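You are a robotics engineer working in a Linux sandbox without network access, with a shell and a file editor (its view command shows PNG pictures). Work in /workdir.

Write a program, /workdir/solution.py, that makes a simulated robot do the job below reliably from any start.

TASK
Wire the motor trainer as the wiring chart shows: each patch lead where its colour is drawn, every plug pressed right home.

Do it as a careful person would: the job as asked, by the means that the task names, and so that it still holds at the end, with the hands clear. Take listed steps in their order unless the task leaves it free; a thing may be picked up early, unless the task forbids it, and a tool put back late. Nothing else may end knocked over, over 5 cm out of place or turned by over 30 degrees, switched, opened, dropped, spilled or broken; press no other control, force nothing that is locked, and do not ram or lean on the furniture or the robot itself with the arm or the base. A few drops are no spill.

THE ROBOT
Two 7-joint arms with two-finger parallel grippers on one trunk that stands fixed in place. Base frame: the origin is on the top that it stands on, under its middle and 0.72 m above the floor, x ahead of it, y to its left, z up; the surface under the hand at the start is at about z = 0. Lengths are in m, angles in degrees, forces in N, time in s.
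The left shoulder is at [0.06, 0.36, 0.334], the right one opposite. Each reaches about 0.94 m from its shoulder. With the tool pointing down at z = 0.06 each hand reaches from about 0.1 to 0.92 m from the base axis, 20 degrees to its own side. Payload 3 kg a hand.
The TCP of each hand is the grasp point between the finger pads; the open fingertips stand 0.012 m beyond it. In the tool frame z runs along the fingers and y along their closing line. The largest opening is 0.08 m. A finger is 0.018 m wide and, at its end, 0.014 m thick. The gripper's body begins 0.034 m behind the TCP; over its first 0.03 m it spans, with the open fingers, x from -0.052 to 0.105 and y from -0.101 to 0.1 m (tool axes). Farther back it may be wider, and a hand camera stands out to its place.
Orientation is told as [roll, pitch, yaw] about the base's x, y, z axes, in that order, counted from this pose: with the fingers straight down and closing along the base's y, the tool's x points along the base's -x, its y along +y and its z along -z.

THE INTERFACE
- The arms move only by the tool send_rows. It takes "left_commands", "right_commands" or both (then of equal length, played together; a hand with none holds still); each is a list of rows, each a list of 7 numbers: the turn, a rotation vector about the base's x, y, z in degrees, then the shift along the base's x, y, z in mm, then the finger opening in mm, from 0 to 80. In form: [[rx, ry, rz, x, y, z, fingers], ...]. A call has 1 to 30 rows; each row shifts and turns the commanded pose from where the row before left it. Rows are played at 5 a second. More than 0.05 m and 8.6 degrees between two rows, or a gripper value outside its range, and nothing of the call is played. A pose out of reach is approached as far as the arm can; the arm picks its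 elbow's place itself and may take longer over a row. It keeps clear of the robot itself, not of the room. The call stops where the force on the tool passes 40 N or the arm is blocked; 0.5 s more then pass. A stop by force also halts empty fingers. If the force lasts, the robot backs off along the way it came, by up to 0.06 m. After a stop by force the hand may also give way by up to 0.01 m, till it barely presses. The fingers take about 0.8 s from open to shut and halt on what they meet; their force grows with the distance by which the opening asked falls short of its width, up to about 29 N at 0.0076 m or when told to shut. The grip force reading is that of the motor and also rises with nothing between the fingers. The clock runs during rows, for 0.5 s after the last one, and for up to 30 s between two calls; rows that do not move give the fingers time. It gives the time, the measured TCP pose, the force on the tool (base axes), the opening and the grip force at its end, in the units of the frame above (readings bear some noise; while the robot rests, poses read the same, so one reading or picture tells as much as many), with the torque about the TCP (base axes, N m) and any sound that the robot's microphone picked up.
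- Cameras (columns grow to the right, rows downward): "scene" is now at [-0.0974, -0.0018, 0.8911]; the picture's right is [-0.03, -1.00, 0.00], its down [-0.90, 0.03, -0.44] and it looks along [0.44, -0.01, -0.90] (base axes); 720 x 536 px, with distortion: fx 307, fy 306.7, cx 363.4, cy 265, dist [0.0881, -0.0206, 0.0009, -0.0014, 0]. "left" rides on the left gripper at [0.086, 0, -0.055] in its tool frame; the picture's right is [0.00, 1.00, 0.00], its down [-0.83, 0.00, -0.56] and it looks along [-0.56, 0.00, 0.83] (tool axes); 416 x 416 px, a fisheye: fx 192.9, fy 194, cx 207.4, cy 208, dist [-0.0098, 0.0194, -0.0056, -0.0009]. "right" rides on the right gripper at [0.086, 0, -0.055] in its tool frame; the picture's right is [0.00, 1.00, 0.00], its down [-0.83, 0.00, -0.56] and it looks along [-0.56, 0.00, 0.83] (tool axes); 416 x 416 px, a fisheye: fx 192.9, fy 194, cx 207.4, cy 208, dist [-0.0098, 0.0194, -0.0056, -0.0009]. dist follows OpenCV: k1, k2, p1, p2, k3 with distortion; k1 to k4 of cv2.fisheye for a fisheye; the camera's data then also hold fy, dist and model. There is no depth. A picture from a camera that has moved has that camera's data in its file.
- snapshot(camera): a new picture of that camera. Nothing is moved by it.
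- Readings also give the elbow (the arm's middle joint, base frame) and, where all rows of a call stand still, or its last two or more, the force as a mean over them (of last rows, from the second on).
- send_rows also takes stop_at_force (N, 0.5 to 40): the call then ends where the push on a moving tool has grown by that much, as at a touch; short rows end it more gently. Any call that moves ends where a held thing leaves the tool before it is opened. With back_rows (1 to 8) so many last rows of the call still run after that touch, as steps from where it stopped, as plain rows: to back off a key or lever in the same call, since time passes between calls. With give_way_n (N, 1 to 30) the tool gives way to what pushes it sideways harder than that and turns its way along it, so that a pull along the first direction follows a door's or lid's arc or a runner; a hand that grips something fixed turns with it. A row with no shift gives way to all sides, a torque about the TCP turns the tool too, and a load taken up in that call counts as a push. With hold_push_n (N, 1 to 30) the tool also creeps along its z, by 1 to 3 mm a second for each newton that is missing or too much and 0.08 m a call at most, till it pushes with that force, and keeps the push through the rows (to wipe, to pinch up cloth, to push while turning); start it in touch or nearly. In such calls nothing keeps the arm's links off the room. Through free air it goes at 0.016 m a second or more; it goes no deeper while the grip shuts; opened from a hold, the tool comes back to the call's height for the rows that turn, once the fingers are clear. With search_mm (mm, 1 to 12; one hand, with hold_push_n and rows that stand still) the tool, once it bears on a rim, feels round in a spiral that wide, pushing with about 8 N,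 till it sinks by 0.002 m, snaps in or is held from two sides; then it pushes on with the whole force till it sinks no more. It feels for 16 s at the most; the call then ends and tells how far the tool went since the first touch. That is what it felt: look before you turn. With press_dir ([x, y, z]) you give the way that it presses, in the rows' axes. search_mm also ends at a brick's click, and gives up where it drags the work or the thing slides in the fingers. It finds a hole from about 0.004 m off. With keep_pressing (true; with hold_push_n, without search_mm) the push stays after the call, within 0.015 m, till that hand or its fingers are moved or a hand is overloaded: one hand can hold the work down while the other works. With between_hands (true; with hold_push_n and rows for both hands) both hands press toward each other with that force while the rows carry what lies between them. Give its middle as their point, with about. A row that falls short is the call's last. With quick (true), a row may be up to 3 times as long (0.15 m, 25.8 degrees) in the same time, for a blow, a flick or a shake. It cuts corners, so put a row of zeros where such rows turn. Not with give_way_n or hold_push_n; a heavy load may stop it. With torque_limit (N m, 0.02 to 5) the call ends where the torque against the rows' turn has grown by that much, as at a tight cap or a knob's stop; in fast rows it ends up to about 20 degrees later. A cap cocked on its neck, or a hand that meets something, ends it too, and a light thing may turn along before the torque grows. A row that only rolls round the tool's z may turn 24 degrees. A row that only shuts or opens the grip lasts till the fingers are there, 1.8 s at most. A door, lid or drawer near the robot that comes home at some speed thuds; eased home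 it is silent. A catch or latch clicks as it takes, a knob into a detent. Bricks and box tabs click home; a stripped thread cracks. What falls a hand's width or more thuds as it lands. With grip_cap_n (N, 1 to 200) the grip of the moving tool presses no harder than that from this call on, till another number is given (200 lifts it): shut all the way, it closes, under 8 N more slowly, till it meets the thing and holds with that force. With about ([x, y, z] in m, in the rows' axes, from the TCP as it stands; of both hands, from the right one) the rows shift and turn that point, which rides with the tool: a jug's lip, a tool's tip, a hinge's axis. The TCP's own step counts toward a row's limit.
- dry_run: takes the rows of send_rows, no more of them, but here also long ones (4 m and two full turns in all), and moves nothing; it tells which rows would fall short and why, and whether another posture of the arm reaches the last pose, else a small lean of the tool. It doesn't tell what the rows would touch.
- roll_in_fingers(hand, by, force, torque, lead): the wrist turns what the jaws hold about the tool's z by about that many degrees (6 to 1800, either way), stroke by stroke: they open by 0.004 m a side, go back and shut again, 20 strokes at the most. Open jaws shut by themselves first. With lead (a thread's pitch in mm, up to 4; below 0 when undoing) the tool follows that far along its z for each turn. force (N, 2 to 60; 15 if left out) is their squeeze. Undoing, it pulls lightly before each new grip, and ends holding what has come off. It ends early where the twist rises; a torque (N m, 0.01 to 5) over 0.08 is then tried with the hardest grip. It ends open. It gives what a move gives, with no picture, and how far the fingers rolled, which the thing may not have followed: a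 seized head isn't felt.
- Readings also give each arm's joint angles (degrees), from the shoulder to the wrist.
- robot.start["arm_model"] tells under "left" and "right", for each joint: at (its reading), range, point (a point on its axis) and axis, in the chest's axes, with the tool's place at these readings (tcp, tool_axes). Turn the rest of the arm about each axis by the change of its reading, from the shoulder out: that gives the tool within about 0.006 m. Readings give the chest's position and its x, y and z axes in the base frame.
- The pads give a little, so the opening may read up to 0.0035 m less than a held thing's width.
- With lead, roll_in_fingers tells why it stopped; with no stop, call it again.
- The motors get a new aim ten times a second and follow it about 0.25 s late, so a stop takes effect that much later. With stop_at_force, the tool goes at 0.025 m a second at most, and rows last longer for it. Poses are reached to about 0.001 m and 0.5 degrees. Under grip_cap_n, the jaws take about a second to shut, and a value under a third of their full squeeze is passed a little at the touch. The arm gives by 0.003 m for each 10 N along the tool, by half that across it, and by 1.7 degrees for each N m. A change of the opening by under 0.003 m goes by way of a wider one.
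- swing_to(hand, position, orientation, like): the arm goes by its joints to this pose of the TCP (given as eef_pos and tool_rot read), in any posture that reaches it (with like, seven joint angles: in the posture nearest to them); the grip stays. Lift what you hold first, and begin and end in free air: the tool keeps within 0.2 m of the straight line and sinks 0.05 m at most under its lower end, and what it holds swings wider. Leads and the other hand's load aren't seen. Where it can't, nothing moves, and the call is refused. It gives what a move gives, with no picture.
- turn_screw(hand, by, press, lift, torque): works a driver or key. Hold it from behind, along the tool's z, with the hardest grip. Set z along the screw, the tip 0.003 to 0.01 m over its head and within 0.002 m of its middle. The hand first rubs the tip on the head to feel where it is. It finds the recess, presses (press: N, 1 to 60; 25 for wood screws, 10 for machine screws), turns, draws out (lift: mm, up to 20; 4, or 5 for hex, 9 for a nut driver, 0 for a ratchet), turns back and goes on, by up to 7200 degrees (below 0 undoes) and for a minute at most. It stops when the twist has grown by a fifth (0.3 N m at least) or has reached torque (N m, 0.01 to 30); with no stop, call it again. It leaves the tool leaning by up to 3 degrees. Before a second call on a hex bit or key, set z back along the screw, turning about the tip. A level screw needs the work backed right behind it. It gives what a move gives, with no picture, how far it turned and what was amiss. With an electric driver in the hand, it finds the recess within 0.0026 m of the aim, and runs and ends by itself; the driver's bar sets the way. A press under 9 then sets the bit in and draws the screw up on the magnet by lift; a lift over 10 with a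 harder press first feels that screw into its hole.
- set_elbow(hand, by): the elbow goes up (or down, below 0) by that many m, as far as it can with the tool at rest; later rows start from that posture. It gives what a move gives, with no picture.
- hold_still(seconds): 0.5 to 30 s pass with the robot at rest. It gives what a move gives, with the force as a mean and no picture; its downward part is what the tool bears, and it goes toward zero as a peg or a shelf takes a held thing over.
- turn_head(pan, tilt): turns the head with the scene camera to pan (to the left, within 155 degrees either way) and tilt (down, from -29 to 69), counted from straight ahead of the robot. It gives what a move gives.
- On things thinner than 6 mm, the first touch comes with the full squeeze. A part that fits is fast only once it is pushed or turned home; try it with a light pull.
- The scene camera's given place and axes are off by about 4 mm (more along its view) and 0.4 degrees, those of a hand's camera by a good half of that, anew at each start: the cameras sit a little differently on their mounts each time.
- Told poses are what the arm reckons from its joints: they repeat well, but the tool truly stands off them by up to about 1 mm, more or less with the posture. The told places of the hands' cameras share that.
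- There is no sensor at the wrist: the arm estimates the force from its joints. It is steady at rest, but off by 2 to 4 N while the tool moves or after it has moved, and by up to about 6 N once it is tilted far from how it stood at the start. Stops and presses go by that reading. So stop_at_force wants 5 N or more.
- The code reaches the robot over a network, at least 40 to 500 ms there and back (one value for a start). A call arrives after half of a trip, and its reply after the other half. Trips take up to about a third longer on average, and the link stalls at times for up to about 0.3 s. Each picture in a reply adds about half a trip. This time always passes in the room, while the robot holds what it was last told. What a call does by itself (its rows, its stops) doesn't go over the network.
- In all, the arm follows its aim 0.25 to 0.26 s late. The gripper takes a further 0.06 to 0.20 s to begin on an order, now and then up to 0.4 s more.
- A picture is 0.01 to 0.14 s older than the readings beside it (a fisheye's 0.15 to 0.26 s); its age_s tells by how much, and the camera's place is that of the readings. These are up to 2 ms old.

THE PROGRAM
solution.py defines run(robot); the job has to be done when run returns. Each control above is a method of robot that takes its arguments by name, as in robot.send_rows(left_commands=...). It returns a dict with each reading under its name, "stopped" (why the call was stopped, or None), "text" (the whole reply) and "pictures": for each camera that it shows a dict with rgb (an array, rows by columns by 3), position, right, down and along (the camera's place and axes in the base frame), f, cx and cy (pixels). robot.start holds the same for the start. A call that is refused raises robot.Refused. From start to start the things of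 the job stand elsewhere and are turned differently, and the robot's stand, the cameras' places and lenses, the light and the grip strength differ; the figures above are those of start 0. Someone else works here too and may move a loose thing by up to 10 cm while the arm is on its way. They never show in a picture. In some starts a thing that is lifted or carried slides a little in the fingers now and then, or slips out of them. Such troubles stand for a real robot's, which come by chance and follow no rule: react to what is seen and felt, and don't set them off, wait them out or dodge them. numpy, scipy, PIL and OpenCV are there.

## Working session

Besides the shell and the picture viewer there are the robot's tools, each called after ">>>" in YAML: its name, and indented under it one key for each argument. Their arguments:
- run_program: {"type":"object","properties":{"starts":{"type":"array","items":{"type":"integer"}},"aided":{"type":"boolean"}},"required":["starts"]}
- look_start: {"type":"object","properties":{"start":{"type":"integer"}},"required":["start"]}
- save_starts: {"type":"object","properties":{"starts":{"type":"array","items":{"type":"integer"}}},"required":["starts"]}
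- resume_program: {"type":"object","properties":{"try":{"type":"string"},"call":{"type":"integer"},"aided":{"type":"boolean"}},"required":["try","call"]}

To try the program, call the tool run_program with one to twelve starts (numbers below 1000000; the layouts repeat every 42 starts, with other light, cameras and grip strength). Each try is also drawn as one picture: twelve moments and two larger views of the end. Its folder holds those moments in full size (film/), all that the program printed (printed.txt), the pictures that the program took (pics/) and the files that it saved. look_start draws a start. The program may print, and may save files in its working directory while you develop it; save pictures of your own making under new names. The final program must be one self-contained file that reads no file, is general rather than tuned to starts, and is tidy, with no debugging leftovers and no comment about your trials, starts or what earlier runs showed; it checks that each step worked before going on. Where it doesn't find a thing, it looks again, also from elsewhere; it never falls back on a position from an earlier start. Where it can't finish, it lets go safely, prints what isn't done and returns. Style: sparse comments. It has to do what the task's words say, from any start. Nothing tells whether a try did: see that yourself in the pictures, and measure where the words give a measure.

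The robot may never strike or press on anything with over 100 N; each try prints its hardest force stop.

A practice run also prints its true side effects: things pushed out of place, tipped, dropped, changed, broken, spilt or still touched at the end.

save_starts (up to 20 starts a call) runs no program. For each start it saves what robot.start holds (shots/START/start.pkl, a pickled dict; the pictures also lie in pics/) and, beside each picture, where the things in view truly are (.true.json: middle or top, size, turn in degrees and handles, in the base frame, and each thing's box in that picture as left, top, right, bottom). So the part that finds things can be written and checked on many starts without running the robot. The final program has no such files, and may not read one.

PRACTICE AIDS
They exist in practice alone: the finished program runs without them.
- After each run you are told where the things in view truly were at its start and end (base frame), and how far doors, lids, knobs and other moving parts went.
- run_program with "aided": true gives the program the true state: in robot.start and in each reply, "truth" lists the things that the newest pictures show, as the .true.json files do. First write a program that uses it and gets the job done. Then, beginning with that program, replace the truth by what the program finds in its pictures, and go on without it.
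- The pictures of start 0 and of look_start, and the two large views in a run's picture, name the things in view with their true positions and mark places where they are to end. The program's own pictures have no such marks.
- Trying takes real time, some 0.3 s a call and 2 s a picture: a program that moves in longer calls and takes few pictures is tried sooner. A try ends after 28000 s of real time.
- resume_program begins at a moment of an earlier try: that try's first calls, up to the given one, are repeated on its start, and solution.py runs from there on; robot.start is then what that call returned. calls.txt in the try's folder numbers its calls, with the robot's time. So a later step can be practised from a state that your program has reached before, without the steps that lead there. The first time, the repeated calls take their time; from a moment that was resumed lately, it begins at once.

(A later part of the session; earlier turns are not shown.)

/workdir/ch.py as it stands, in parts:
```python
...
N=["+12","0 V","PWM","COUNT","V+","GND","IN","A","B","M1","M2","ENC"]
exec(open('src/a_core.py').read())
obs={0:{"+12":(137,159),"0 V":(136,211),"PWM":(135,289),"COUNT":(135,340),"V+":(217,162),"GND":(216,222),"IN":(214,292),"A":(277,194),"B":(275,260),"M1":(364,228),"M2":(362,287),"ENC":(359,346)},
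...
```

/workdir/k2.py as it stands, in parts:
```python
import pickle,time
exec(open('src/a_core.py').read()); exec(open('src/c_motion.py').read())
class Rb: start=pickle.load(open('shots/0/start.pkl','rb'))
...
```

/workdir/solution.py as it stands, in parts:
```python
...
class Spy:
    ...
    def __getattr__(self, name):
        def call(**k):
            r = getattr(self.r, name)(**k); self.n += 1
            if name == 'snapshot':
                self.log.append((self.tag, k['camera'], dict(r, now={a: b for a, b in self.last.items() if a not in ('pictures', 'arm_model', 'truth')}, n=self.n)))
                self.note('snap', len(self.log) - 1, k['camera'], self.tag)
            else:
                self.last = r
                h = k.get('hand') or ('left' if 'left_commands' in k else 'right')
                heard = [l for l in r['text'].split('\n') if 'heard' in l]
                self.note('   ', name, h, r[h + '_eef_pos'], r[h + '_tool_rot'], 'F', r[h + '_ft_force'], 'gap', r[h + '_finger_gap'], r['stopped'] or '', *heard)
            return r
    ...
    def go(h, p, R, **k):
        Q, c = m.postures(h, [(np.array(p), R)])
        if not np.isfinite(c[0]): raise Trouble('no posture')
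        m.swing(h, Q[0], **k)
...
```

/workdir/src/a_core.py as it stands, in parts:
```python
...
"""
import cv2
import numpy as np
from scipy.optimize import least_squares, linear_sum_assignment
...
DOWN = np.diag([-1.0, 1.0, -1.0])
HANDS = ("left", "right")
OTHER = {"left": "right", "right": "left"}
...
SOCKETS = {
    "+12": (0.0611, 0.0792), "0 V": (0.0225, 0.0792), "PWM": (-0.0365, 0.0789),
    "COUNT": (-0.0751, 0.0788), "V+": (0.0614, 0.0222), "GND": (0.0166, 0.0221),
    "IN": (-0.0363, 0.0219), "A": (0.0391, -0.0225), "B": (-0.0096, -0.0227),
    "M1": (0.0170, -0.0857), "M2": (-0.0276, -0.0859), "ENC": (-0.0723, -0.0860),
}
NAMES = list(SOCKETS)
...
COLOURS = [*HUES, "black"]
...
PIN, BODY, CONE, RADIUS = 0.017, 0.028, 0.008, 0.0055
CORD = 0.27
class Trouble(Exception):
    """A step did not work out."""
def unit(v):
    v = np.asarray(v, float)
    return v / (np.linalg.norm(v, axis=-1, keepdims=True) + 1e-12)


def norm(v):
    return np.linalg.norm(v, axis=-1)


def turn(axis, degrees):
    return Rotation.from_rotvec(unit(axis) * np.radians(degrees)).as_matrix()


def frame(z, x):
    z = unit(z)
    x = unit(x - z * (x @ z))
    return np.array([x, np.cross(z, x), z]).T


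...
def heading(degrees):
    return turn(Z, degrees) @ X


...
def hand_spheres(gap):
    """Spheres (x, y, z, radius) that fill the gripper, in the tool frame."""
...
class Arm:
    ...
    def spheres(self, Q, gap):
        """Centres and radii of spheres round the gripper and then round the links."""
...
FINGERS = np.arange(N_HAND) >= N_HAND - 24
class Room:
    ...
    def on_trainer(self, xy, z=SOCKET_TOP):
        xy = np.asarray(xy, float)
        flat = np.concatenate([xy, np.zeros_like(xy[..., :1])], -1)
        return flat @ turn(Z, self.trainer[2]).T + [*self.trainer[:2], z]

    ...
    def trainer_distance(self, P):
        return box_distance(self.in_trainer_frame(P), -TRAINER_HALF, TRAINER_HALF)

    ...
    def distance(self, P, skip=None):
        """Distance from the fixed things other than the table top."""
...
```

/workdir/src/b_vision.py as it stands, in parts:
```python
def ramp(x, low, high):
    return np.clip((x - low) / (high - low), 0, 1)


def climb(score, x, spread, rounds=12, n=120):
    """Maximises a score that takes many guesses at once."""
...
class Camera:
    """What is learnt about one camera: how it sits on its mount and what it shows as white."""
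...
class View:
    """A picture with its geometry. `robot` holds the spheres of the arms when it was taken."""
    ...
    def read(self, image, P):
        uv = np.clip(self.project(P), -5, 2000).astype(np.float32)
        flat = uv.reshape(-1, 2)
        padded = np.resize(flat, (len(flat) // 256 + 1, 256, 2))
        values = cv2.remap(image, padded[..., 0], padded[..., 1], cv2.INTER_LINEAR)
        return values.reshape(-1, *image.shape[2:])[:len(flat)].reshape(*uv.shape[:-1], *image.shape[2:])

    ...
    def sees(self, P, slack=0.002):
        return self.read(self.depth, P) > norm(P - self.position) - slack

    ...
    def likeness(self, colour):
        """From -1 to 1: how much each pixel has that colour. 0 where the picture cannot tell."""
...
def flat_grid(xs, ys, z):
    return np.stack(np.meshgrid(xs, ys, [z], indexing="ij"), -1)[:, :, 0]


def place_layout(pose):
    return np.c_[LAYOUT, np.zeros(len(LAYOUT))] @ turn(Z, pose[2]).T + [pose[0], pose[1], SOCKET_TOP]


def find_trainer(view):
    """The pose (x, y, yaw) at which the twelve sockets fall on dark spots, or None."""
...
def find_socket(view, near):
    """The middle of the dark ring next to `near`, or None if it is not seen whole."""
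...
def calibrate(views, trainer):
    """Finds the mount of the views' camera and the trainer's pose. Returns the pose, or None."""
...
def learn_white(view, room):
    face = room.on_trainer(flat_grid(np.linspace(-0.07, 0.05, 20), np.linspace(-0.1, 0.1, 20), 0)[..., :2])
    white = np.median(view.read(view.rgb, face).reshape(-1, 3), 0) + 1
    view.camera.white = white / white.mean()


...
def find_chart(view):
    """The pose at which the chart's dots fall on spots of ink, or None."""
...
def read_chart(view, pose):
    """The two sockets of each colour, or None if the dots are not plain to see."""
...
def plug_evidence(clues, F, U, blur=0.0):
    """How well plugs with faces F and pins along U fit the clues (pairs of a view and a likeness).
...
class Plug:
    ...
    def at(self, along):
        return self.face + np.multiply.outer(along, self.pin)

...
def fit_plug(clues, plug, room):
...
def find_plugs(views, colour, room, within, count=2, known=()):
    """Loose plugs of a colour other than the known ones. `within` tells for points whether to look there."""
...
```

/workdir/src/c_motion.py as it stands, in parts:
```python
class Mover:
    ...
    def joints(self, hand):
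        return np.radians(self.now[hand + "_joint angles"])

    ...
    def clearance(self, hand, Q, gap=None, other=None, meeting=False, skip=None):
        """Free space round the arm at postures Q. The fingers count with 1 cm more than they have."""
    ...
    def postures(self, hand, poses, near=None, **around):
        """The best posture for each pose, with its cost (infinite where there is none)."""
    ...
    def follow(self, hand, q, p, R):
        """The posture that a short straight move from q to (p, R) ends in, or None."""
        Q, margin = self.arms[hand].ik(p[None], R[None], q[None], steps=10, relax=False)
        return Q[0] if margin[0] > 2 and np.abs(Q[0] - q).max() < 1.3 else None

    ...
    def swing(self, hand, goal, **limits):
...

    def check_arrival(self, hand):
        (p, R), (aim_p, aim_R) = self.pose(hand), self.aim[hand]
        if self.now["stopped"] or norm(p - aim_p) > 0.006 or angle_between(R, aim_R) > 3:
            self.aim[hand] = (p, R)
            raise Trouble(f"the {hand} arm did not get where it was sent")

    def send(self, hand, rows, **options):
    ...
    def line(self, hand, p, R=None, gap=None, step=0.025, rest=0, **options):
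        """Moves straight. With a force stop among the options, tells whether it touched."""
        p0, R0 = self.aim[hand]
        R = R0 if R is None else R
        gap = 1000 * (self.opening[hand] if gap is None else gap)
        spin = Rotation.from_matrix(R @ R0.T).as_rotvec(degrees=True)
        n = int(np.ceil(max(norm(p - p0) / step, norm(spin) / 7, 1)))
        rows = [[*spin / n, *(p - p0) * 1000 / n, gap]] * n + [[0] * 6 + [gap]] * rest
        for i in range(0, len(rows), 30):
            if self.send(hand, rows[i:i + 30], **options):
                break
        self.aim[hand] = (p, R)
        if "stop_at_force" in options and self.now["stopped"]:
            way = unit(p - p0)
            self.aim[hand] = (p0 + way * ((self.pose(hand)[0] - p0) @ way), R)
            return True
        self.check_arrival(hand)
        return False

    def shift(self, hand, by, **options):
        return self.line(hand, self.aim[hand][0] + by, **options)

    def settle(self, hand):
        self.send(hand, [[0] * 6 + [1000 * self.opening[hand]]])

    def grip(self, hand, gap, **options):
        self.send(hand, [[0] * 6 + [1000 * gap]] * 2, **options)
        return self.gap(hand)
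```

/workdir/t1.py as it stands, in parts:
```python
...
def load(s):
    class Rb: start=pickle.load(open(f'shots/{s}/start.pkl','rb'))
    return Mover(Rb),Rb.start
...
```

```bash
cd /workdir && cat > src/d_task.py <<'E'


PARK = {"left": (0.36, 0.50, 0.36), "right": (0.36, -0.50, 0.40)}
PINCH, HOLD, LEAN = 0.012, 0.021, 15.0
TABLE = flat_grid(np.arange(0.04, 0.62, 0.0015), np.arange(-0.44, 0.52, 0.0015), 0.003)
Grasp = namedtuple("Grasp", "cost hand q p R gap down plug")


def holding(held, face, pin, side):
    """The tool pose that puts a held plug at (face, pin), with the fingers closing along `side`."""
    R = frame(pin, side) @ frame(held.pin, Y).T
    return face - R @ held.face, R


def moved(plug, p, R):
    return Plug(p + R @ plug.face, R @ plug.pin, plug.score)


def relative(plug, p, R):
    return Plug((plug.face - p) @ R, plug.pin @ R, plug.score)


def finger_corners(gap):
    return np.array([(x, s * y, 0.012) for x in (-0.009, 0.009) for s in (-1, 1) for y in (gap / 2, gap / 2 + 0.014)])


UPRIGHT = Plug(HOLD * turn(Y, LEAN) @ Z, turn(Y, LEAN) @ Z)


class Job(Mover):
    def __init__(self, robot):
        super().__init__(robot)
        self.cameras = {name: Camera() for name in ("scene", *HANDS)}
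        self.wiring = {}
        self.trainer_for = {}
        self.parked = {}
        self.loose = {colour: [] for colour in COLOURS}
        self.strewn = {colour: np.zeros(TABLE.shape[:2], bool) for colour in COLOURS}
        self.views = []
        self.held = {}
        self.failures = dict.fromkeys(COLOURS, 0)

    # Looking

    def view_of(self, picture, name):
        arms = [self.arms[h].spheres(self.joints(h)[None], self.gap(h)) for h in HANDS]
        robot = np.concatenate([centres[0] for centres, _ in arms]), np.concatenate([radii for _, radii in arms])
        return View(picture, self.cameras[name], robot).survey(self.room)

    def look(self, name):
        return self.view_of(self.robot.snapshot(camera=name)["pictures"][name], name)

    def park(self, hand):
        if hand not in self.parked:
            self.parked[hand] = self.postures(hand, [(np.array(PARK[hand]), DOWN)], other=False)[0][0]
        if norm(self.pose(hand)[0] - PARK[hand]) > 0.01:
            self.swing(hand, self.parked[hand], floor=0.18)

    def look_from(self, hand, q):
        self.park(OTHER[hand])
        self.swing(hand, q, floor=0.17)
        self.settle(hand)
        return self.look(hand)

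    def viewpoint(self, target, away=0.24, hands=HANDS, earlier=()):
        """A hand and a posture from which its camera sees the target well, and not as it was seen before."""
        poses, costs = [], []
        for _ in range(300):
            sight = unit(np.r_[self.rng.normal(size=2) * 0.35, -1])
            R = frame(sight, heading(self.rng.uniform(0, 360))) @ turn(Y, self.rng.uniform(0, 28))
            eye = target - away * sight
            if self.room.distance(target + np.linspace(0.1, 1, 10)[:, None] * (eye - target)).min() > 0.003:
                repeat = max([0] + [1 - norm(unit(target - view.position) - sight) / 0.5 for view in earlier])
                poses.append((eye - R @ [0.086, 0, -0.055], R))
                costs.append(4 * (1 + sight[2]) + 2 * (1 + R[2, 2]) + 0.4 * R[0, 0] + 3 * repeat)
        order = np.argsort(costs)
        for batch in (order[:10], order[10:40], order[40:120]):
            best = (np.inf, None, None)
            for hand in hands if len(batch) else ():
                Q, cost = self.postures(hand, [poses[i] for i in batch], other=self.parked[OTHER[hand]])
                cost += np.array(costs)[batch]
                if cost.min() < best[0]:
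                    best = (cost.min(), hand, Q[cost.argmin()])
            if best[1]:
                return best[1:]
        raise Trouble("no place to look from")

    def study(self):
        """Finds the trainer and the chart, reads the chart and measures the cameras on the sockets."""
        room = self.room
        view = self.view_of(self.robot.start["pictures"]["scene"], "scene")
        for head in (None, None, (0, 60), (10, 52), (-10, 66)):
            room.trainer = find_trainer(view)
            if room.trainer is not None:
                learn_white(view, room)
            room.chart = find_chart(view)
            if self.parked and room.trainer is not None and room.chart is not None:
                self.wiring = read_chart(view.survey(room), room.chart)
                if self.wiring:
                    break
            for hand in HANDS:
                if room.chart is None:
                    self.shift(hand, Z * max(0.36 - self.pose(hand)[0][2], 0))
                self.park(hand)
            if head:
                self.now = self.robot.turn_head(pan=head[0], tilt=head[1])
            view = self.look("scene")
        else:
            raise Trouble("the trainer or its chart could not be made out")
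        for hand in HANDS:
            self.measure_camera(hand)
        room.trainer = np.mean(list(self.trainer_for.values()), 0)
        for colour in COLOURS:
            self.loose[colour] = []
        for side in (1, -1):
            self.views = self.views[-1:]
            self.survey(room.on_trainer((-0.06, 0.23 * side), 0), away=0.27)
            for colour in COLOURS:
                if len(self.loose[colour]) < 2:
                    self.loose[colour] += self.search(colour, self.loose[colour])

    def measure_camera(self, hand):
        side = 1 if hand == "left" else -1
        views = []
        for yaw, pitch, height in ((0, 20, 0.17), (-60 * side, 20, 0.15), (0, 0, 0.15), (80 * side, 20, 0.15),
                                   (30, 10, 0.2), (-30, 10, 0.2), (0, 25, 0.14)):
            poses = []
            for change in (0, 15, -15, 30, -30):
                R = turn(Z, self.room.trainer[2] + yaw + change) @ turn(Y, pitch) @ DOWN
                for back in (0.01 + 0.002 * (20 - pitch), -0.02):
                    poses.append((self.room.on_trainer((0, 0), height) - back * unit(R[:, 0] * [1, 1, 0]), R))
            Q, cost = self.postures(hand, poses, other=self.parked[OTHER[hand]])
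            cost += 0.15 * np.arange(len(poses))
            if np.isfinite(cost.min()):
                views.append(self.look_from(hand, Q[cost.argmin()]))
            if len(views) >= 4:
                seen = find_trainer(views[0])
                pose = calibrate(views, self.room.trainer if seen is None else seen)
                if pose is not None:
                    self.room.trainer = self.trainer_for[hand] = pose
                    learn_white(views[0], self.room)
                    self.views = [views[0].survey(self.room)]
                    return
        raise Trouble(f"the {hand} camera does not show the sockets")

    def survey(self, target, **options):
        """Looks at a part of the table and notes where cords lie."""
        view = self.look_from(*self.viewpoint(target, earlier=self.views, **options))
        self.views = self.views[-2:] + [view]
        near = norm(TABLE - view.position) < 0.36
        near[near] = view.sees(TABLE[near]) & (self.room.trainer_distance(TABLE[near]) > 0.003)
        for colour in COLOURS:
            self.strewn[colour][near] = view.read(view.likeness(colour), TABLE[near]) > -0.2

    def seated(self, colour):
        return [name for name in self.wiring[colour] if name in self.room.filled]

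    def cord_length(self, colour):
        return max(CORD, 2.25 * norm(np.subtract(*(SOCKETS[name] for name in self.wiring[colour]))))

    def search(self, colour, known=()):
        seated = [Plug(self.room.socket(name), -Z) for name in self.seated(colour)]
        known = [*known, *seated]

        def within(P):
            ok = (P[:, 1] > -0.42) & (P[:, 0] > 0.02) & (norm(P[:, :2] - self.room.trainer[:2]) < 0.6)
            for plug in known:
                ok &= norm(P - plug.middle) < self.cord_length(colour) + 0.06
            return ok

        return find_plugs(self.views, colour, self.room, within, 2 - len(known), known)

    def locate(self, colour):
        """Looks for a lead's loose plugs, first where they were last seen and then all round."""
        seated = self.seated(colour)
        places = [self.room.on_trainer(xy, z) for xy, z in (
            ((-0.03, 0.22), 0), ((-0.03, -0.22), 0), ((0, 0), 0.04), ((-0.17, 0), 0), ((0.08, 0.2), 0),
            ((0.08, -0.2), 0), ((-0.12, 0.35), 0), ((-0.1, -0.33), 0))]
        marks = TABLE[self.strewn[colour]]
        if self.loose[colour]:
            last = np.mean([plug.middle for plug in self.loose[colour]], 0) * [1, 1, 0]
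        else:
            last = np.median(marks, 0) if len(marks) else places[0]
        if seated:
            socket = self.room.socket(seated[0]) * [1, 1, 0]
            last = socket + unit(last - socket) * min(norm(last - socket), 0.85 * self.cord_length(colour))
        found = []
        for target in [last, last] + sorted(places, key=lambda place: norm(place - last)):
            if found:
                target = found[0].middle
            try:
                self.survey(target)
            except Trouble:
                continue
            before, found = found, self.search(colour)
            if len(found) + len(seated) == 2 or (found and before):
                break
        self.loose[colour] = found
        return found

    def overlaid(self, colour):
        """How much the cords of other loose leads lie across this one."""
        under = self.strewn[colour]
        gaps = np.zeros_like(under)
        for angle in np.radians(np.arange(0, 180, 15)):
            ends = [np.round(n * np.array([np.cos(angle), np.sin(angle)])).astype(int) for n in (4, 7)]
            gaps |= np.all([np.roll(under, s * end, (0, 1)) for end in ends for s in (1, -1)], 0)
        return sum((gaps & ~under & self.strewn[c]).sum() for c in COLOURS if c != colour and not self.seated(c))

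    # Picking up

    def grasp_poses(self, colour, plug, towing):
        """Ways to take a plug from the side that leave room for the fingers, with their costs."""
        u = plug.pin
        downward = frame(u, -Z if abs(u[2]) < 0.97 else X)[:, 0]
        rolls = [0] if plug.at(PINCH)[2] < 0.009 and abs(u[2]) < 0.3 else [0, 15, -15, 35, -35, 60, -60, 90, -90]
        spots = [(PINCH, (0.022, 0.015, 0.01))] + [(a, (0.024, 0.017)) for a in (-0.006, -0.022) if towing]
        leans = (0, -12, -22, 12, 24, 36) if towing else (0, -10, -20, 4)
        rows = []
        for roll, way, lean in product(rolls, (1, -1) if towing else (1,), leans):
            down = turn(u, roll) @ downward
            R = frame(down, way * u) @ turn(Y, lean)
            corner = R @ [-0.009 * np.clip(lean / 30, -1, 1), 0, 0.009]
            depth = 0.012 * (R[:, 2] @ down) + 0.009 * abs(R[:, 0] @ down)
            for (along, gaps), bite in product(spots, (0.007, 0.0054, 0.0042, 0.0034)):
                p = plug.at(along) + (bite - depth) * down - (corner @ u) * u
                rows += [(abs(lean) / 25 + abs(roll) / 60 + (0.007 - bite) * 100 + (gaps[0] - gap) * 50,
                          p, R, gap, down) for gap in gaps]
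        others = [other.at(np.arange(0, -0.03, -0.004)) for plugs in self.loose.values() for other in plugs
                  if 0.006 < norm(other.middle - plug.middle) < 0.1]
        others = np.concatenate(others + [np.full((1, 3), 9.0)])
        cords = TABLE[np.any([self.strewn[c] for c in COLOURS if c != colour and not self.seated(c)]
                             + [np.zeros_like(self.strewn[colour])], 0)]
        cords = cords[norm(cords - plug.face) < 0.06]
        shapes = {gap: (hand_spheres(gap)[FINGERS], finger_corners(gap)) for _, gaps in spots for gap in gaps}
        cost, p, R, gap = (np.array([row[i] for row in rows]) for i in range(4))
        balls, corners = (np.array([shapes[g][i] for g in gap]) for i in range(2))
        P, tips = (p[:, None] + a[..., :3] @ np.swapaxes(R, 1, 2) for a in (balls, corners))
        floor = np.minimum(tips[..., 2], self.room.trainer_distance(tips)).min(1)
        free = (self.room.distance(P) - balls[..., 3]).min(1)
        beside = (norm(P[:, :, None] - others).min(2) - balls[..., 3] - RADIUS).min(1)
        local = np.abs((cords - p[:, None]) @ R)
        caught = ((local[..., 0] < 0.01) & (local[..., 1] < gap[:, None] / 2 + 0.014) & (local[..., 2] < 0.014)).sum(1)
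        cost += np.maximum(0.003 - beside, 0) * 200 + 2 * ramp(caught, 2, 12)
        cost[(floor < 0.001) | (free < 0.0012) | (beside < -0.001)] = np.inf
        best = {}
        for i in np.argsort(cost)[:np.isfinite(cost).sum()]:
            best.setdefault(R[i].tobytes(), (cost[i], *rows[i][1:]))
        return list(best.values())

    def plan_grasp(self, colour, plug, hands, towing=False):
        options = self.grasp_poses(colour, plug, towing)[:24]
        best = None
        for hand in hands if options else ():
            Q, costs = self.postures(hand, [o[1:3] for o in options], gap=0.022, other=self.parked[OTHER[hand]])
            costs += [o[0] for o in options]
            for i in np.argsort(costs)[:np.isfinite(costs).sum()]:
                _, p, R, gap, down = options[i]
                q = self.follow(hand, Q[i], p - 0.06 * down, R)
                if q is not None and self.clearance(hand, q[None], gap, self.parked[OTHER[hand]])[0] > 0.003:
                    if best is None or costs[i] < best.cost:
                        best = Grasp(costs[i], hand, q, p, R, gap, down, plug)
                    break
        return best

    def pick(self, colour, grasp, towing=False):
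        """Takes a last look from just above, then grips and lifts the plug."""
        hand = grasp.hand
        self.park(OTHER[hand])
        for _ in range(3):
            if abs(self.opening[hand] - grasp.gap) > 0.001:
                self.grip(hand, grasp.gap)
            self.swing(hand, grasp.q, floor=0.15)
            self.settle(hand)
            view = self.look(hand)
            clues = [(v, v.likeness(colour)) for v in self.views[-2:] + [view]]
            plug = fit_plug(clues, grasp.plug, self.room)
            total, most = plug_evidence(clues[-1:], plug.face[None], plug.pin[None])
            if total[0] < 0.45 * max(most[0], 0.5):
                self.views = [view]
                self.loose[colour] = self.search(colour)
                if not self.loose[colour]:
                    raise Trouble(f"the {colour} plug is not where it was")
                plug = min(self.loose[colour], key=lambda p: norm(p.face - grasp.plug.face))
            self.loose[colour] = [p for p in self.loose[colour] if norm(p.middle - plug.middle) > 0.01] + [plug]
            before, grasp = grasp, self.plan_grasp(colour, plug, [hand], towing)
            if grasp is None:
                raise Trouble(f"no room to take the {colour} plug")
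            if norm(grasp.p - before.p) < 0.015 and np.abs(grasp.q - before.q)[3:].max() < 0.5:
                break
        else:
            raise Trouble(f"the {colour} plug could not be made out")
        self.views = []
        self.line(hand, grasp.p - 0.022 * grasp.down, grasp.R, grasp.gap)
        if self.line(hand, grasp.p, stop_at_force=7):
            if norm(self.pose(hand)[0] - grasp.p) > 0.002:
                raise Trouble(f"the fingers met something beside the {colour} plug")
            self.shift(hand, -0.0007 * grasp.down)
        width = self.grip(hand, 0)
        if not 0.0015 < width < 0.0135:
            raise Trouble(f"the {colour} plug was missed")
        self.loose[colour].remove(plug)
        held = relative(plug, *self.pose(hand))
        self.held[hand] = Plug(held.face * [1, 0, 1], unit(held.pin * [1, 0, 1]))
        self.shift(hand, -0.03 * grasp.down)
        self.shift(hand, Z * max(0.1 - self.aim[hand][0][2], 0.01))
        self.check_hold(hand)

    def check_hold(self, hand):
        if self.gap(hand) < 0.0012:
            del self.held[hand]
            raise Trouble("the plug slipped out of the fingers")

    # Handing over

    def tether(self, colour):
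        """The point that the far end of the cord is tied to, and how far from it a hand may go."""
        if self.seated(colour):
            return dict(anchor=self.room.socket(self.seated(colour)[0]) + 0.045 * Z,
                        reach=self.cord_length(colour) - 0.04)
        return {}

    def taking_pose(self, plug, across):
        return plug.at(-HOLD), frame(plug.pin, across) @ turn(Y, -LEAN)

    def plan_meeting(self, colour, giver, socket):
        """Postures in which the giver shows the plug's rear end to the other hand."""
        taker, rng, tether = OTHER[giver], self.rng, self.tether(colour)
        length = self.cord_length(colour)
        partner = self.loose[colour][0].at(-BODY) if self.loose[colour] else self.pose(giver)[0]
        for _ in range(5):
            options = []
            for _ in range(250):
                face = self.room.socket(socket) + rng.uniform((-0.17, -0.16, 0.095), (0.04, 0.16, 0.17))
                way = turn(Z, (90 if giver == "left" else -90) + rng.uniform(-40, 40))
                way = way @ turn(Y, rng.uniform(32, 55)) @ turn(X, rng.uniform(-12, 12))
                plug = Plug(face, way[:, 0])
                give = min((holding(self.held[giver], face, plug.pin, s * way[:, 1]) for s in (1, -1)),
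                           key=lambda pose: pose[1][2, 2])
                sign = rng.choice((1, -1))
                take = self.taking_pose(plug, sign * give[1][:, 1])
                tail = plug.at(-0.07)
                if tether and norm(tail - tether["anchor"]) > length - 0.11:
                    continue
                cost = 0 if tether else 12 * max(norm(tail - partner) - (length - 0.06), 0)
                cost += 2 * norm(face - self.room.socket(socket)) + 0.3 * take[1][0, 0]
                options.append((cost, give, take, sign))
            options = sorted(options, key=lambda option: option[0])[:150]
            options = [options[i] for i in rng.permutation(len(options))[:45]]
            if not options:
                continue
            Q, cost = self.postures(giver, [o[1] for o in options], other=self.parked[taker])
            ok = np.argsort(cost)[:min(np.isfinite(cost).sum(), 30)]
            if not len(ok):
                continue
            Q2, cost2 = self.postures(taker, [options[i][2] for i in ok], gap=0.026, other=False)
            total = cost[ok] + cost2 + [options[i][0] for i in ok]
            for j in np.argsort(total)[:np.isfinite(total).sum()]:
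                q, (_, _, (p, R), sign) = Q[ok[j]], options[ok[j]]
                ready = self.follow(taker, Q2[j], p - 0.055 * R[:, 2], R)
                if ready is not None and self.clearance(taker, np.array([ready, Q2[j]]), 0.026, q, True).min() > 0.008:
                    return q, ready, sign
        raise Trouble("no place for the hands to meet")

    def see_in_hand(self, view, colour, hand, spread):
        """Where the plug sits in a hand. The pads keep it in the tool's middle plane."""
        held, (p, R) = self.held[hand], self.pose(hand)
        clues, across = [(view, view.likeness(colour))], np.cross(held.pin, Y)

        def unpack(x):
            U = np.cos(x[:, 2:]) * held.pin + np.sin(x[:, 2:]) * across
            return p + (held.face + x[:, :1] * held.pin + x[:, 1:2] * across) @ R.T, U @ R.T

        def score(x, blur):
            return plug_evidence(clues, *unpack(x), blur)[0] - 0.01 * ((x / spread) ** 2).sum(1)

        x, _ = climb(lambda x: score(x, 0.002), np.zeros(3), spread, 5, 200)
        x, _ = climb(lambda x: score(x, 0), x, np.divide(spread, 3), 7, 80)
        F, U = unpack(x[None])
        total, most = plug_evidence(clues, F, U)
        return Plug(F[0], U[0], total[0] / max(most[0], 0.3))

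    def hand_over(self, colour, giver, socket):
        taker = OTHER[giver]
        q, ready, sign = self.plan_meeting(colour, giver, socket)
        self.swing(giver, q, floor=0.12, **self.tether(colour))
        self.check_hold(giver)
        self.grip(taker, 0.026)
        self.swing(taker, ready, floor=0.17)
        self.settle(taker)
        self.check_hold(giver)
        plug = self.see_in_hand(self.look(taker), colour, giver, (0.003, 0.003, 0.25))
        if plug.score < 0.35:
            raise Trouble(f"the {colour} plug is not to be seen in the hand")
        self.held[giver] = relative(plug, *self.pose(giver))
        p, R = self.taking_pose(plug, sign * self.pose(giver)[1][:, 1])
        self.line(taker, p - 0.035 * R[:, 2], R)
        if self.line(taker, p, stop_at_force=8):
            raise Trouble("the hands met something")
        if not 0.009 < self.grip(taker, 0) < 0.0128:
            raise Trouble(f"the {colour} plug was not taken over")
        self.held[taker] = UPRIGHT
        del self.held[giver]
        self.grip(giver, 0.022)
        self.shift(giver, -0.06 * self.aim[giver][1][:, 2])
        self.park(giver)
        self.check_hold(taker)

    # Plugging in

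    def plan_insertion(self, hand, socket):
        """The tool's turn for a socket, and the posture high over it."""
        face = self.room.socket(socket)
        poses = [holding(UPRIGHT, face, -Z, heading(yaw)) for yaw in range(0, 360, 15)]
        around = dict(gap=0.02, other=self.parked[OTHER[hand]], skip=socket)
        Q, cost = self.postures(hand, poses, **around)
        for i in np.argsort(cost)[:np.isfinite(cost).sum()]:
            q = self.follow(hand, Q[i], poses[i][0] + 0.08 * Z, poses[i][1])
            if q is not None:
                return poses[i][1], q
        return None

    def see_socket(self, view, hand, socket):
        """Where the socket is for this arm, going by it and by its free neighbours."""
        places = dict(zip(NAMES, place_layout(self.trainer_for[hand])))
        total, weights = np.zeros(3), 0.1
        for name, place in places.items():
            away = norm(place - places[socket])
            found = find_socket(view, place) if name not in self.room.filled and away < 0.1 else None
            if found is not None and norm(found - place) < 0.004:
                weight = 1 / (1 + away / 0.02)
                total, weights = total + weight * (found - place), weights + weight
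        return places[socket] + total / weights

    def press(self, hand, home):
        """Presses down toward the pose of a plug that is home. Tells how far it stayed short."""
        self.line(hand, home - 0.009 * Z, stop_at_force=15)
        self.snapped |= "snap" in self.now["text"]
        return self.pose(hand)[0][2] - home[2]

    def insert(self, colour, hand, socket):
        plan = self.plan_insertion(hand, socket)
        if plan is None:
            raise Trouble(f"no room over socket {socket}")
        R, q = plan
        self.swing(hand, q, floor=0.12, **self.tether(colour))
        self.line(hand, self.room.socket(socket) + (PIN + 0.012) * Z - R @ UPRIGHT.face, R, rest=1)
        self.check_hold(hand)
        view = self.look(hand)
        plug = self.see_in_hand(view, colour, hand, (0.003, 0.0002, 0.003))
        note("in hand", relative(plug, *self.pose(hand)).face - UPRIGHT.face, plug.score)
        home = self.see_socket(view, hand, socket) - R @ UPRIGHT.face
        note("socket", home + R @ UPRIGHT.face - self.room.socket(socket))
        self.line(hand, home + (PIN + 0.005) * Z)
        self.snapped = False
        short = self.press(hand, home)
        note("short", short, self.snapped)
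        if short > 0.01:
            self.send(hand, [[0] * 7] * 3, hold_push_n=14, search_mm=5, press_dir=[0, 0, -1])
            note(self.now["text"][:400])
            self.snapped |= "snap" in self.now["text"]
            self.aim[hand] = self.pose(hand)
            home = np.r_[self.pose(hand)[0][:2], home[2]]
            short = self.pose(hand)[0][2] - home[2]
        if short < 0.01 and not (self.snapped and short < 0.003):
            short = self.press(hand, home)
        if short > 0.004:
            self.shift(hand, 0.05 * Z)
            raise Trouble(f"the {colour} plug did not go into socket {socket}")
        self.room.filled[socket] = colour
        self.let_go(hand)

    def let_go(self, hand):
        self.held.pop(hand, None)
        self.line(hand, self.pose(hand)[0])
        self.grip(hand, 0.02)
        self.shift(hand, 0.11 * Z, rest=1)
        self.views = [self.look(hand)]

    # The whole job

    def seat_plug(self, colour):
        plugs = self.locate(colour)
        note(colour, [(p.face, p.pin, round(p.score, 2)) for p in plugs])
        if not plugs:
            raise Trouble(f"no loose {colour} plug is to be seen")
        free = [name for name in self.wiring[colour] if name not in self.room.filled]
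        socket = min(free, key=lambda name: norm(self.room.socket(name) - plugs[0].face))
        grasps = [self.plan_grasp(colour, plug, HANDS) for plug in plugs]
        grasps = [g for g in grasps if g]
        if not grasps:
            raise Trouble(f"no way to take a {colour} plug")
        grasp = min(grasps, key=lambda g: g.cost + 5 * norm(g.plug.face - self.room.socket(socket)))
        self.pick(colour, grasp)
        self.hand_over(colour, grasp.hand, socket)
        self.insert(colour, OTHER[grasp.hand], socket)

    def urgency(self, colour):
        places = [plug.face for plug in self.loose[colour]]
        away = self.room.trainer_distance(np.array(places)).mean() if places else 0.5
        return away + 0.5 * ramp(self.overlaid(colour), 3, 12) - len(self.seated(colour)) + 0.3 * self.failures[colour]

    def work(self):
        self.study()
        note(self.wiring, self.room.trainer, self.room.chart, {c: len(p) for c, p in self.loose.items()})
        while True:
            todo = [colour for colour in COLOURS if len(self.seated(colour)) < 2]
            if not todo:
                break
            note({c: (self.overlaid(c), round(float(self.urgency(c)), 2)) for c in todo})
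            self.seat_plug(min(todo, key=self.urgency))
        for hand in HANDS:
            self.park(hand)
        self.look("scene")


def run(robot):
    Job(robot).work()
E
cat > dev.py <<'E'


class Spy:
    """Development only: logs every call."""
    def __init__(self, robot):
        self.r = robot; self.start = robot.start; self.Refused = robot.Refused
        self.log = []; self.last = robot.start; self.n = 0; self.job = None
        self.out = open('trace.txt', 'w')
        import time; self.time = time; self.t0 = time.time()
    def note(self, *a):
        with np.printoptions(precision=4, suppress=True, linewidth=300):
            print('[%d %.0fs %.0fr]' % (self.n, self.last.get('clock', 0), self.time.time() - self.t0), *a, file=self.out); self.out.flush()
    def __getattr__(self, name):
        def call(**k):
            import sys, copy
            f = sys._getframe(1); names = []
            while f and f.f_code.co_name not in ('run', 'work'): names.append(f.f_code.co_name); f = f.f_back
            tag = '>'.join(n for n in names[::-1] if n not in ('seat_plug', 'look', 'send'))
            try: r = getattr(self.r, name)(**k)
            except self.Refused as e:
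                self.note('REFUSED', name, tag, str(e)[:300]); raise
            self.n += 1
            if name == 'snapshot':
                j = self.job
                state = dict(trainer=j.room.trainer, chart=j.room.chart, filled=dict(j.room.filled), mount=j.cameras[k['camera']].mount, white=j.cameras[k['camera']].white,
                             held={h: (p.face, p.pin) for h, p in j.held.items()})
                self.log.append((tag, k['camera'], dict(r, now={a: b for a, b in self.last.items() if a not in ('pictures', 'arm_model', 'truth')}, n=self.n, state=state)))
                self.note('snap', len(self.log) - 1, k['camera'], tag)
            else:
                self.last = r
                h = k.get('hand') or ('left' if 'left_commands' in k else 'right')
                heard = [l for l in r['text'].split('\n') if 'heard' in l]
                self.note('   ', tag, h, r[h + '_eef_pos'], r[h + '_tool_rot'], 'F', r[h + '_ft_force'], 'gap', r[h + '_finger_gap'], *heard, (r['stopped'] or '')[:90])
            return r
        return call
    def save(self):
        import pickle
        pickle.dump(self.log, open('log.pkl', 'wb'))


_run = run
_init = Job.__init__
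def _spy_init(self, robot):
    robot.job = self; _init(self, robot)
Job.__init__ = _spy_init
def run(robot):
    global note
    spy = Spy(robot); note = spy.note
    try: _run(spy)
    except Exception:
        import traceback; spy.note(traceback.format_exc()); print(traceback.format_exc()[-500:])
    spy.save()
E
python3 - <<'E'
import os; os.chdir('/workdir')
s=open('src/a_core.py').read()
s=s.replace('import cv2\n','from collections import namedtuple\nfrom itertools import product\n\nimport cv2\n',1)
open('src/a_core.py','w').write(s)
s=open('src/c_motion.py').read()
s=s.replace('''            return True
        self.check_arrival(hand)
        return False''','''            return True
        self.check_arrival(hand, 0.012 if "stop_at_force" in options else 0.006)
        return False''')
s=s.replace("def check_arrival(self, hand):","def check_arrival(self, hand, slack=0.006):").replace("norm(p - aim_p) > 0.006","norm(p - aim_p) > slack")
open('src/c_motion.py','w').write(s)
E
cat > build.sh <<'E'
#!/bin/sh
cd /workdir; cat src/a_core.py src/b_vision.py src/c_motion.py src/d_task.py dev.py > solution.py; python3 -m py_compile solution.py
E
chmod +x build.sh; ./build.sh
cat > t4.py <<'E'
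import pickle,time,json,sys
for f in ('a_core','b_vision','c_motion','d_task'): exec(open(f'src/{f}.py').read())
note=lambda *a:None
np.set_printoptions(precision=3,suppress=True,linewidth=170)
WIRING=dict(red=['+12','V+'],black=['0 V','GND'],yellow=['PWM','IN'],blue=['A','M2'],green=['B','M1'],orange=['COUNT','ENC'])
def setup(s):
    class Rb: start=pickle.load(open(f'shots/{s}/start.pkl','rb'))
    j=Job(Rb); v=j.view_of(Rb.start['pictures']['scene'],'scene'); j.room.trainer=find_trainer(v); j.room.chart=find_chart(v); j.wiring=WIRING
    j.now=dict(j.now)
    for h in HANDS: j.parked[h]=j.postures(h,[(np.array(PARK[h]),DOWN)],other=False)[0][0]; j.now[h+'_joint angles']=np.degrees(j.parked[h]); j.opening[h]=0.022
    for t in json.load(open(f'shots/{s}/pics/000_scene.true.json'))['things']:
        if 'plug' in t['name']:
            u=-heading(t['yaw']+90); j.loose[t['name'].split()[0]].append(Plug(np.array([*t['centre'][:2],0.0055])+0.01*u,u))
    return j
if __name__=='__main__':
  for s in range(int(sys.argv[1]),int(sys.argv[2])):
    j=setup(s); out=[]; t=time.time()
    for c,P in j.loose.items():
        o=''
        for p in P:
            g=j.plan_grasp(c,p,HANDS)
            if g: o+=' %s%.1f'%(g.hand[0],g.cost)
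            else:
                g=j.plan_grasp(c,p,HANDS,True); o+=' [%s %.2f,%.2f]'%('tow'+g.hand[0] if g else 'NONE',*p.face[:2])
        out.append(c[:3]+o)
    print(s,' | '.join(out),'%.0f'%(time.time()-t),flush=True)
E
(OMP_NUM_THREADS=1 python3 t4.py 0 20 > v/o1.txt 2>&1 & OMP_NUM_THREADS=1 python3 t4.py 20 40 > v/o2.txt 2>&1; wait); cat v/o1.txt v/o2.txt
```

```text
0 red r1.5 r1.5 | ora | yel [towr 0.20,0.29] [towr 0.19,0.27] | gre r1.5 r1.7 | blu l1.4 l1.5 | bla r1.8 r1.6 0
1 red r3.2 [towr 0.17,0.18] | ora | yel r2.3 r1.7 | gre l1.5 l1.4 | blu [towl 0.18,-0.03] l1.4 | bla [towr 0.18,0.27] [towr 0.18,0.24] 0
2 red r1.5 r1.4 | ora | yel l1.3 l1.5 | gre r1.5 r1.4 | blu [NONE 0.34,-0.13] l1.6 | bla r1.5 r1.8 0
3 red r1.5 r1.5 | ora | yel [towr 0.24,0.35] [towr 0.22,0.32] | gre l1.4 l1.4 | blu l1.4 l1.5 | bla r2.4 r2.5 0
4 red r1.5 r1.5 | ora | yel [towl 0.27,0.38] [towr 0.28,0.35] | gre r1.6 l1.6 | blu l1.5 l1.3 | bla l1.4 l1.5 0
5 red [towr 0.16,0.11] r1.6 | ora | yel l2.0 l2.0 | gre l1.4 l1.5 | blu l1.4 l1.6 | bla r2.4 r2.6 0
6 red r1.5 r1.4 | ora | yel l2.1 l2.3 | gre r1.2 r1.4 | blu l1.4 l1.4 | bla [towr 0.26,0.34] [towr 0.25,0.31] 0
7 red r1.6 [towr 0.15,0.09] | ora | yel [NONE 0.15,0.24] [towr 0.16,0.21] | gre l1.8 l2.1 | blu l1.8 l1.9 | bla r1.7 r1.6 0
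8 red [towr 0.16,0.08] [towl 0.14,0.06] | ora | yel [towr 0.21,0.33] [towl 0.19,0.31] | gre l1.3 [towl 0.16,-0.21] | blu [towl 0.14,-0.03] [towl 0.14,-0.06] | bla r1.5 r1.6 1
9 red [towr 0.16,0.15] l3.6 | ora | yel r2.1 r2.1 | gre [towl 0.13,-0.19] [towl 0.15,-0.21] | blu l3.2 l3.3 | bla [towr 0.14,0.26] [towr 0.13,0.24] 0
10 red r1.6 r1.5 | ora | yel r2.2 r2.1 | gre r1.3 r1.4 | blu l1.6 l1.4 | bla r1.6 r1.6 0
11 red l1.5 [NONE 0.38,0.18] | ora | yel r2.0 r1.9 | gre l1.4 l1.4 | blu l1.3 l1.5 | bla [towr 0.21,0.28] r1.7 0
12 red r1.5 r1.5 | ora | yel l2.1 r1.9 | gre l1.4 l1.5 | blu [towl 0.18,-0.01] [towl 0.17,-0.04] | bla r1.8 r1.5 0
13 red l1.5 [NONE 0.38,0.17] | ora | yel r1.6 r1.7 | gre r1.6 l1.7 | blu l2.7 r2.4 | bla [towr 0.14,0.15] [towr 0.15,0.12] 0
14 red r1.5 r1.3 | ora | yel [towr 0.23,0.34] [towr 0.24,0.32] | gre r1.3 r1.6 | blu l1.3 l1.4 | bla r1.8 r1.6 0
15 red r1.5 r1.4 | ora | yel [towr 0.21,0.33] [towr 0.21,0.30] | gre l1.5 l1.4 | blu l1.6 l1.4 | bla r2.0 r1.7 0
16 red r1.6 [NONE 0.28,0.22] | ora | yel [towl 0.21,0.36] [towr 0.21,0.33] | gre l1.5 l1.7 | blu [towl 0.16,0.01] r1.3 | bla [NONE 0.14,0.26] [towr 0.14,0.23] 0
17 red [towr 0.14,0.20] r1.4 | ora | yel l2.4 l2.6 | gre l1.4 l1.4 | blu r1.5 r1.6 | bla [towr 0.23,0.37] [towr 0.23,0.34] 0
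18 red r1.6 [towr 0.15,0.08] | ora | yel r1.6 r1.6 | gre r1.5 r1.8 | blu l1.5 l1.5 | bla [towr 0.14,0.20] r1.5 0
19 red r1.6 r1.6 | ora | yel [towl 0.20,0.31] r1.8 | gre l1.3 [towl 0.17,-0.22] | blu [towl 0.15,-0.07] [towl 0.14,-0.10] | bla r1.8 r1.8 0
20 red r1.6 [towr 0.17,0.14] | ora | yel r2.6 l3.3 | gre l1.5 l1.4 | blu [towl 0.16,-0.03] [towl 0.16,-0.06] | bla r1.7 r1.5 0
21 red r2.0 l1.7 | ora | yel l1.9 l1.8 | gre l1.5 l1.6 | blu [towl 0.16,-0.05] l1.6 | bla r1.7 r1.6 0
22 red r1.6 r1.6 | ora | yel [towr 0.23,0.29] r1.7 | gre l1.9 l1.9 | blu l1.4 l1.6 | bla [towr 0.17,0.25] r1.6 0
23 red r1.6 r1.5 | ora | yel l2.0 l1.8 | gre l1.7 r1.7 | blu l1.6 l1.6 | bla l1.6 l1.7 0
24 red r1.4 r1.4 | ora | yel l2.2 r2.1 | gre l2.0 l1.3 | blu r1.4 l1.6 | bla [towr 0.20,0.28] r1.7 0
25 red l1.5 l1.3 | ora | yel [towr 0.24,0.33] [towr 0.22,0.30] | gre l1.5 l1.7 | blu l1.4 l1.5 | bla r1.6 r1.5 0
26 red [towr 0.14,0.08] [towl 0.15,0.05] | ora | yel r2.0 r1.9 | gre l1.5 l1.6 | blu r1.3 r1.4 | bla r1.9 r1.5 0
27 red [NONE 0.12,0.24] [NONE 0.13,0.21] | ora | yel [towl 0.26,0.37] [towr 0.26,0.34] | gre [NONE 0.08,-0.10] [NONE 0.09,-0.13] | blu [NONE 0.11,0.04] [NONE 0.11,0.01] | bla [towl 0.20,0.27] r1.4 1
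28 red r1.2 r1.5 | ora | yel [towr 0.27,0.35] [towr 0.25,0.33] | gre l3.1 l3.4 | blu r1.4 r1.4 | bla [towr 0.19,0.26] r1.9 0
29 red r1.4 r1.4 | ora | yel [towr 0.26,0.37] [towr 0.24,0.34] | gre r1.5 r1.4 | blu [towr 0.16,-0.05] [towl 0.14,-0.08] | bla r1.5 r1.5 0
30 red [towr 0.12,0.10] [towr 0.13,0.07] | ora | yel [towr 0.23,0.35] [towr 0.21,0.32] | gre l1.5 l1.4 | blu [NONE 0.13,-0.06] [towl 0.11,-0.09] | bla [NONE 0.11,0.22] [towr 0.11,0.19] 1
31 red r1.4 r1.4 | ora | yel [towl 0.23,0.32] r1.7 | gre l1.6 l1.8 | blu l1.8 [towl 0.16,-0.07] | bla [towr 0.17,0.24] r2.3 0
32 red r1.4 l1.7 | ora | yel [towr 0.16,0.24] r1.6 | gre [towl 0.15,-0.10] [towl 0.13,-0.12] | blu [NONE 0.30,-0.13] l1.5 | bla r1.8 r1.7 0
33 red r1.4 r1.4 | ora | yel l2.7 [towr 0.27,0.32] | gre r1.9 l1.8 | blu l2.0 [towl 0.15,-0.11] | bla r1.6 r1.5 0
34 red l1.4 l1.5 | ora | yel l1.9 l1.8 | gre l1.5 l2.1 | blu l1.2 l1.3 | bla [towr 0.17,0.26] r1.5 0
35 red [towr 0.14,0.07] [towl 0.15,0.05] | ora | yel r2.8 l3.0 | gre l1.5 l1.7 | blu l1.5 l1.4 | bla r1.9 r1.9 0
36 red [towr 0.14,0.12] [towr 0.15,0.09] | ora | yel r2.3 r2.0 | gre l1.5 l1.6 | blu l1.5 l1.3 | bla r1.4 r1.5 0
37 red r1.4 r1.4 | ora | yel [towl 0.20,0.31] [towr 0.22,0.28] | gre l1.7 l1.8 | blu [towl 0.14,-0.05] r1.9 | bla r3.0 r3.2 0
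38 red r1.8 r1.7 | ora | yel l2.8 [towr 0.26,0.39] | gre l3.1 [towl 0.17,-0.16] | blu [towr 0.14,0.01] [towl 0.13,-0.02] | bla [towr 0.12,0.22] [towr 0.11,0.19] 1
39 red r1.5 r1.5 | ora | yel [NONE 0.14,0.27] [towr 0.13,0.25] | gre l1.4 l1.7 | blu l2.7 l1.6 | bla r1.8 r1.7 0
```

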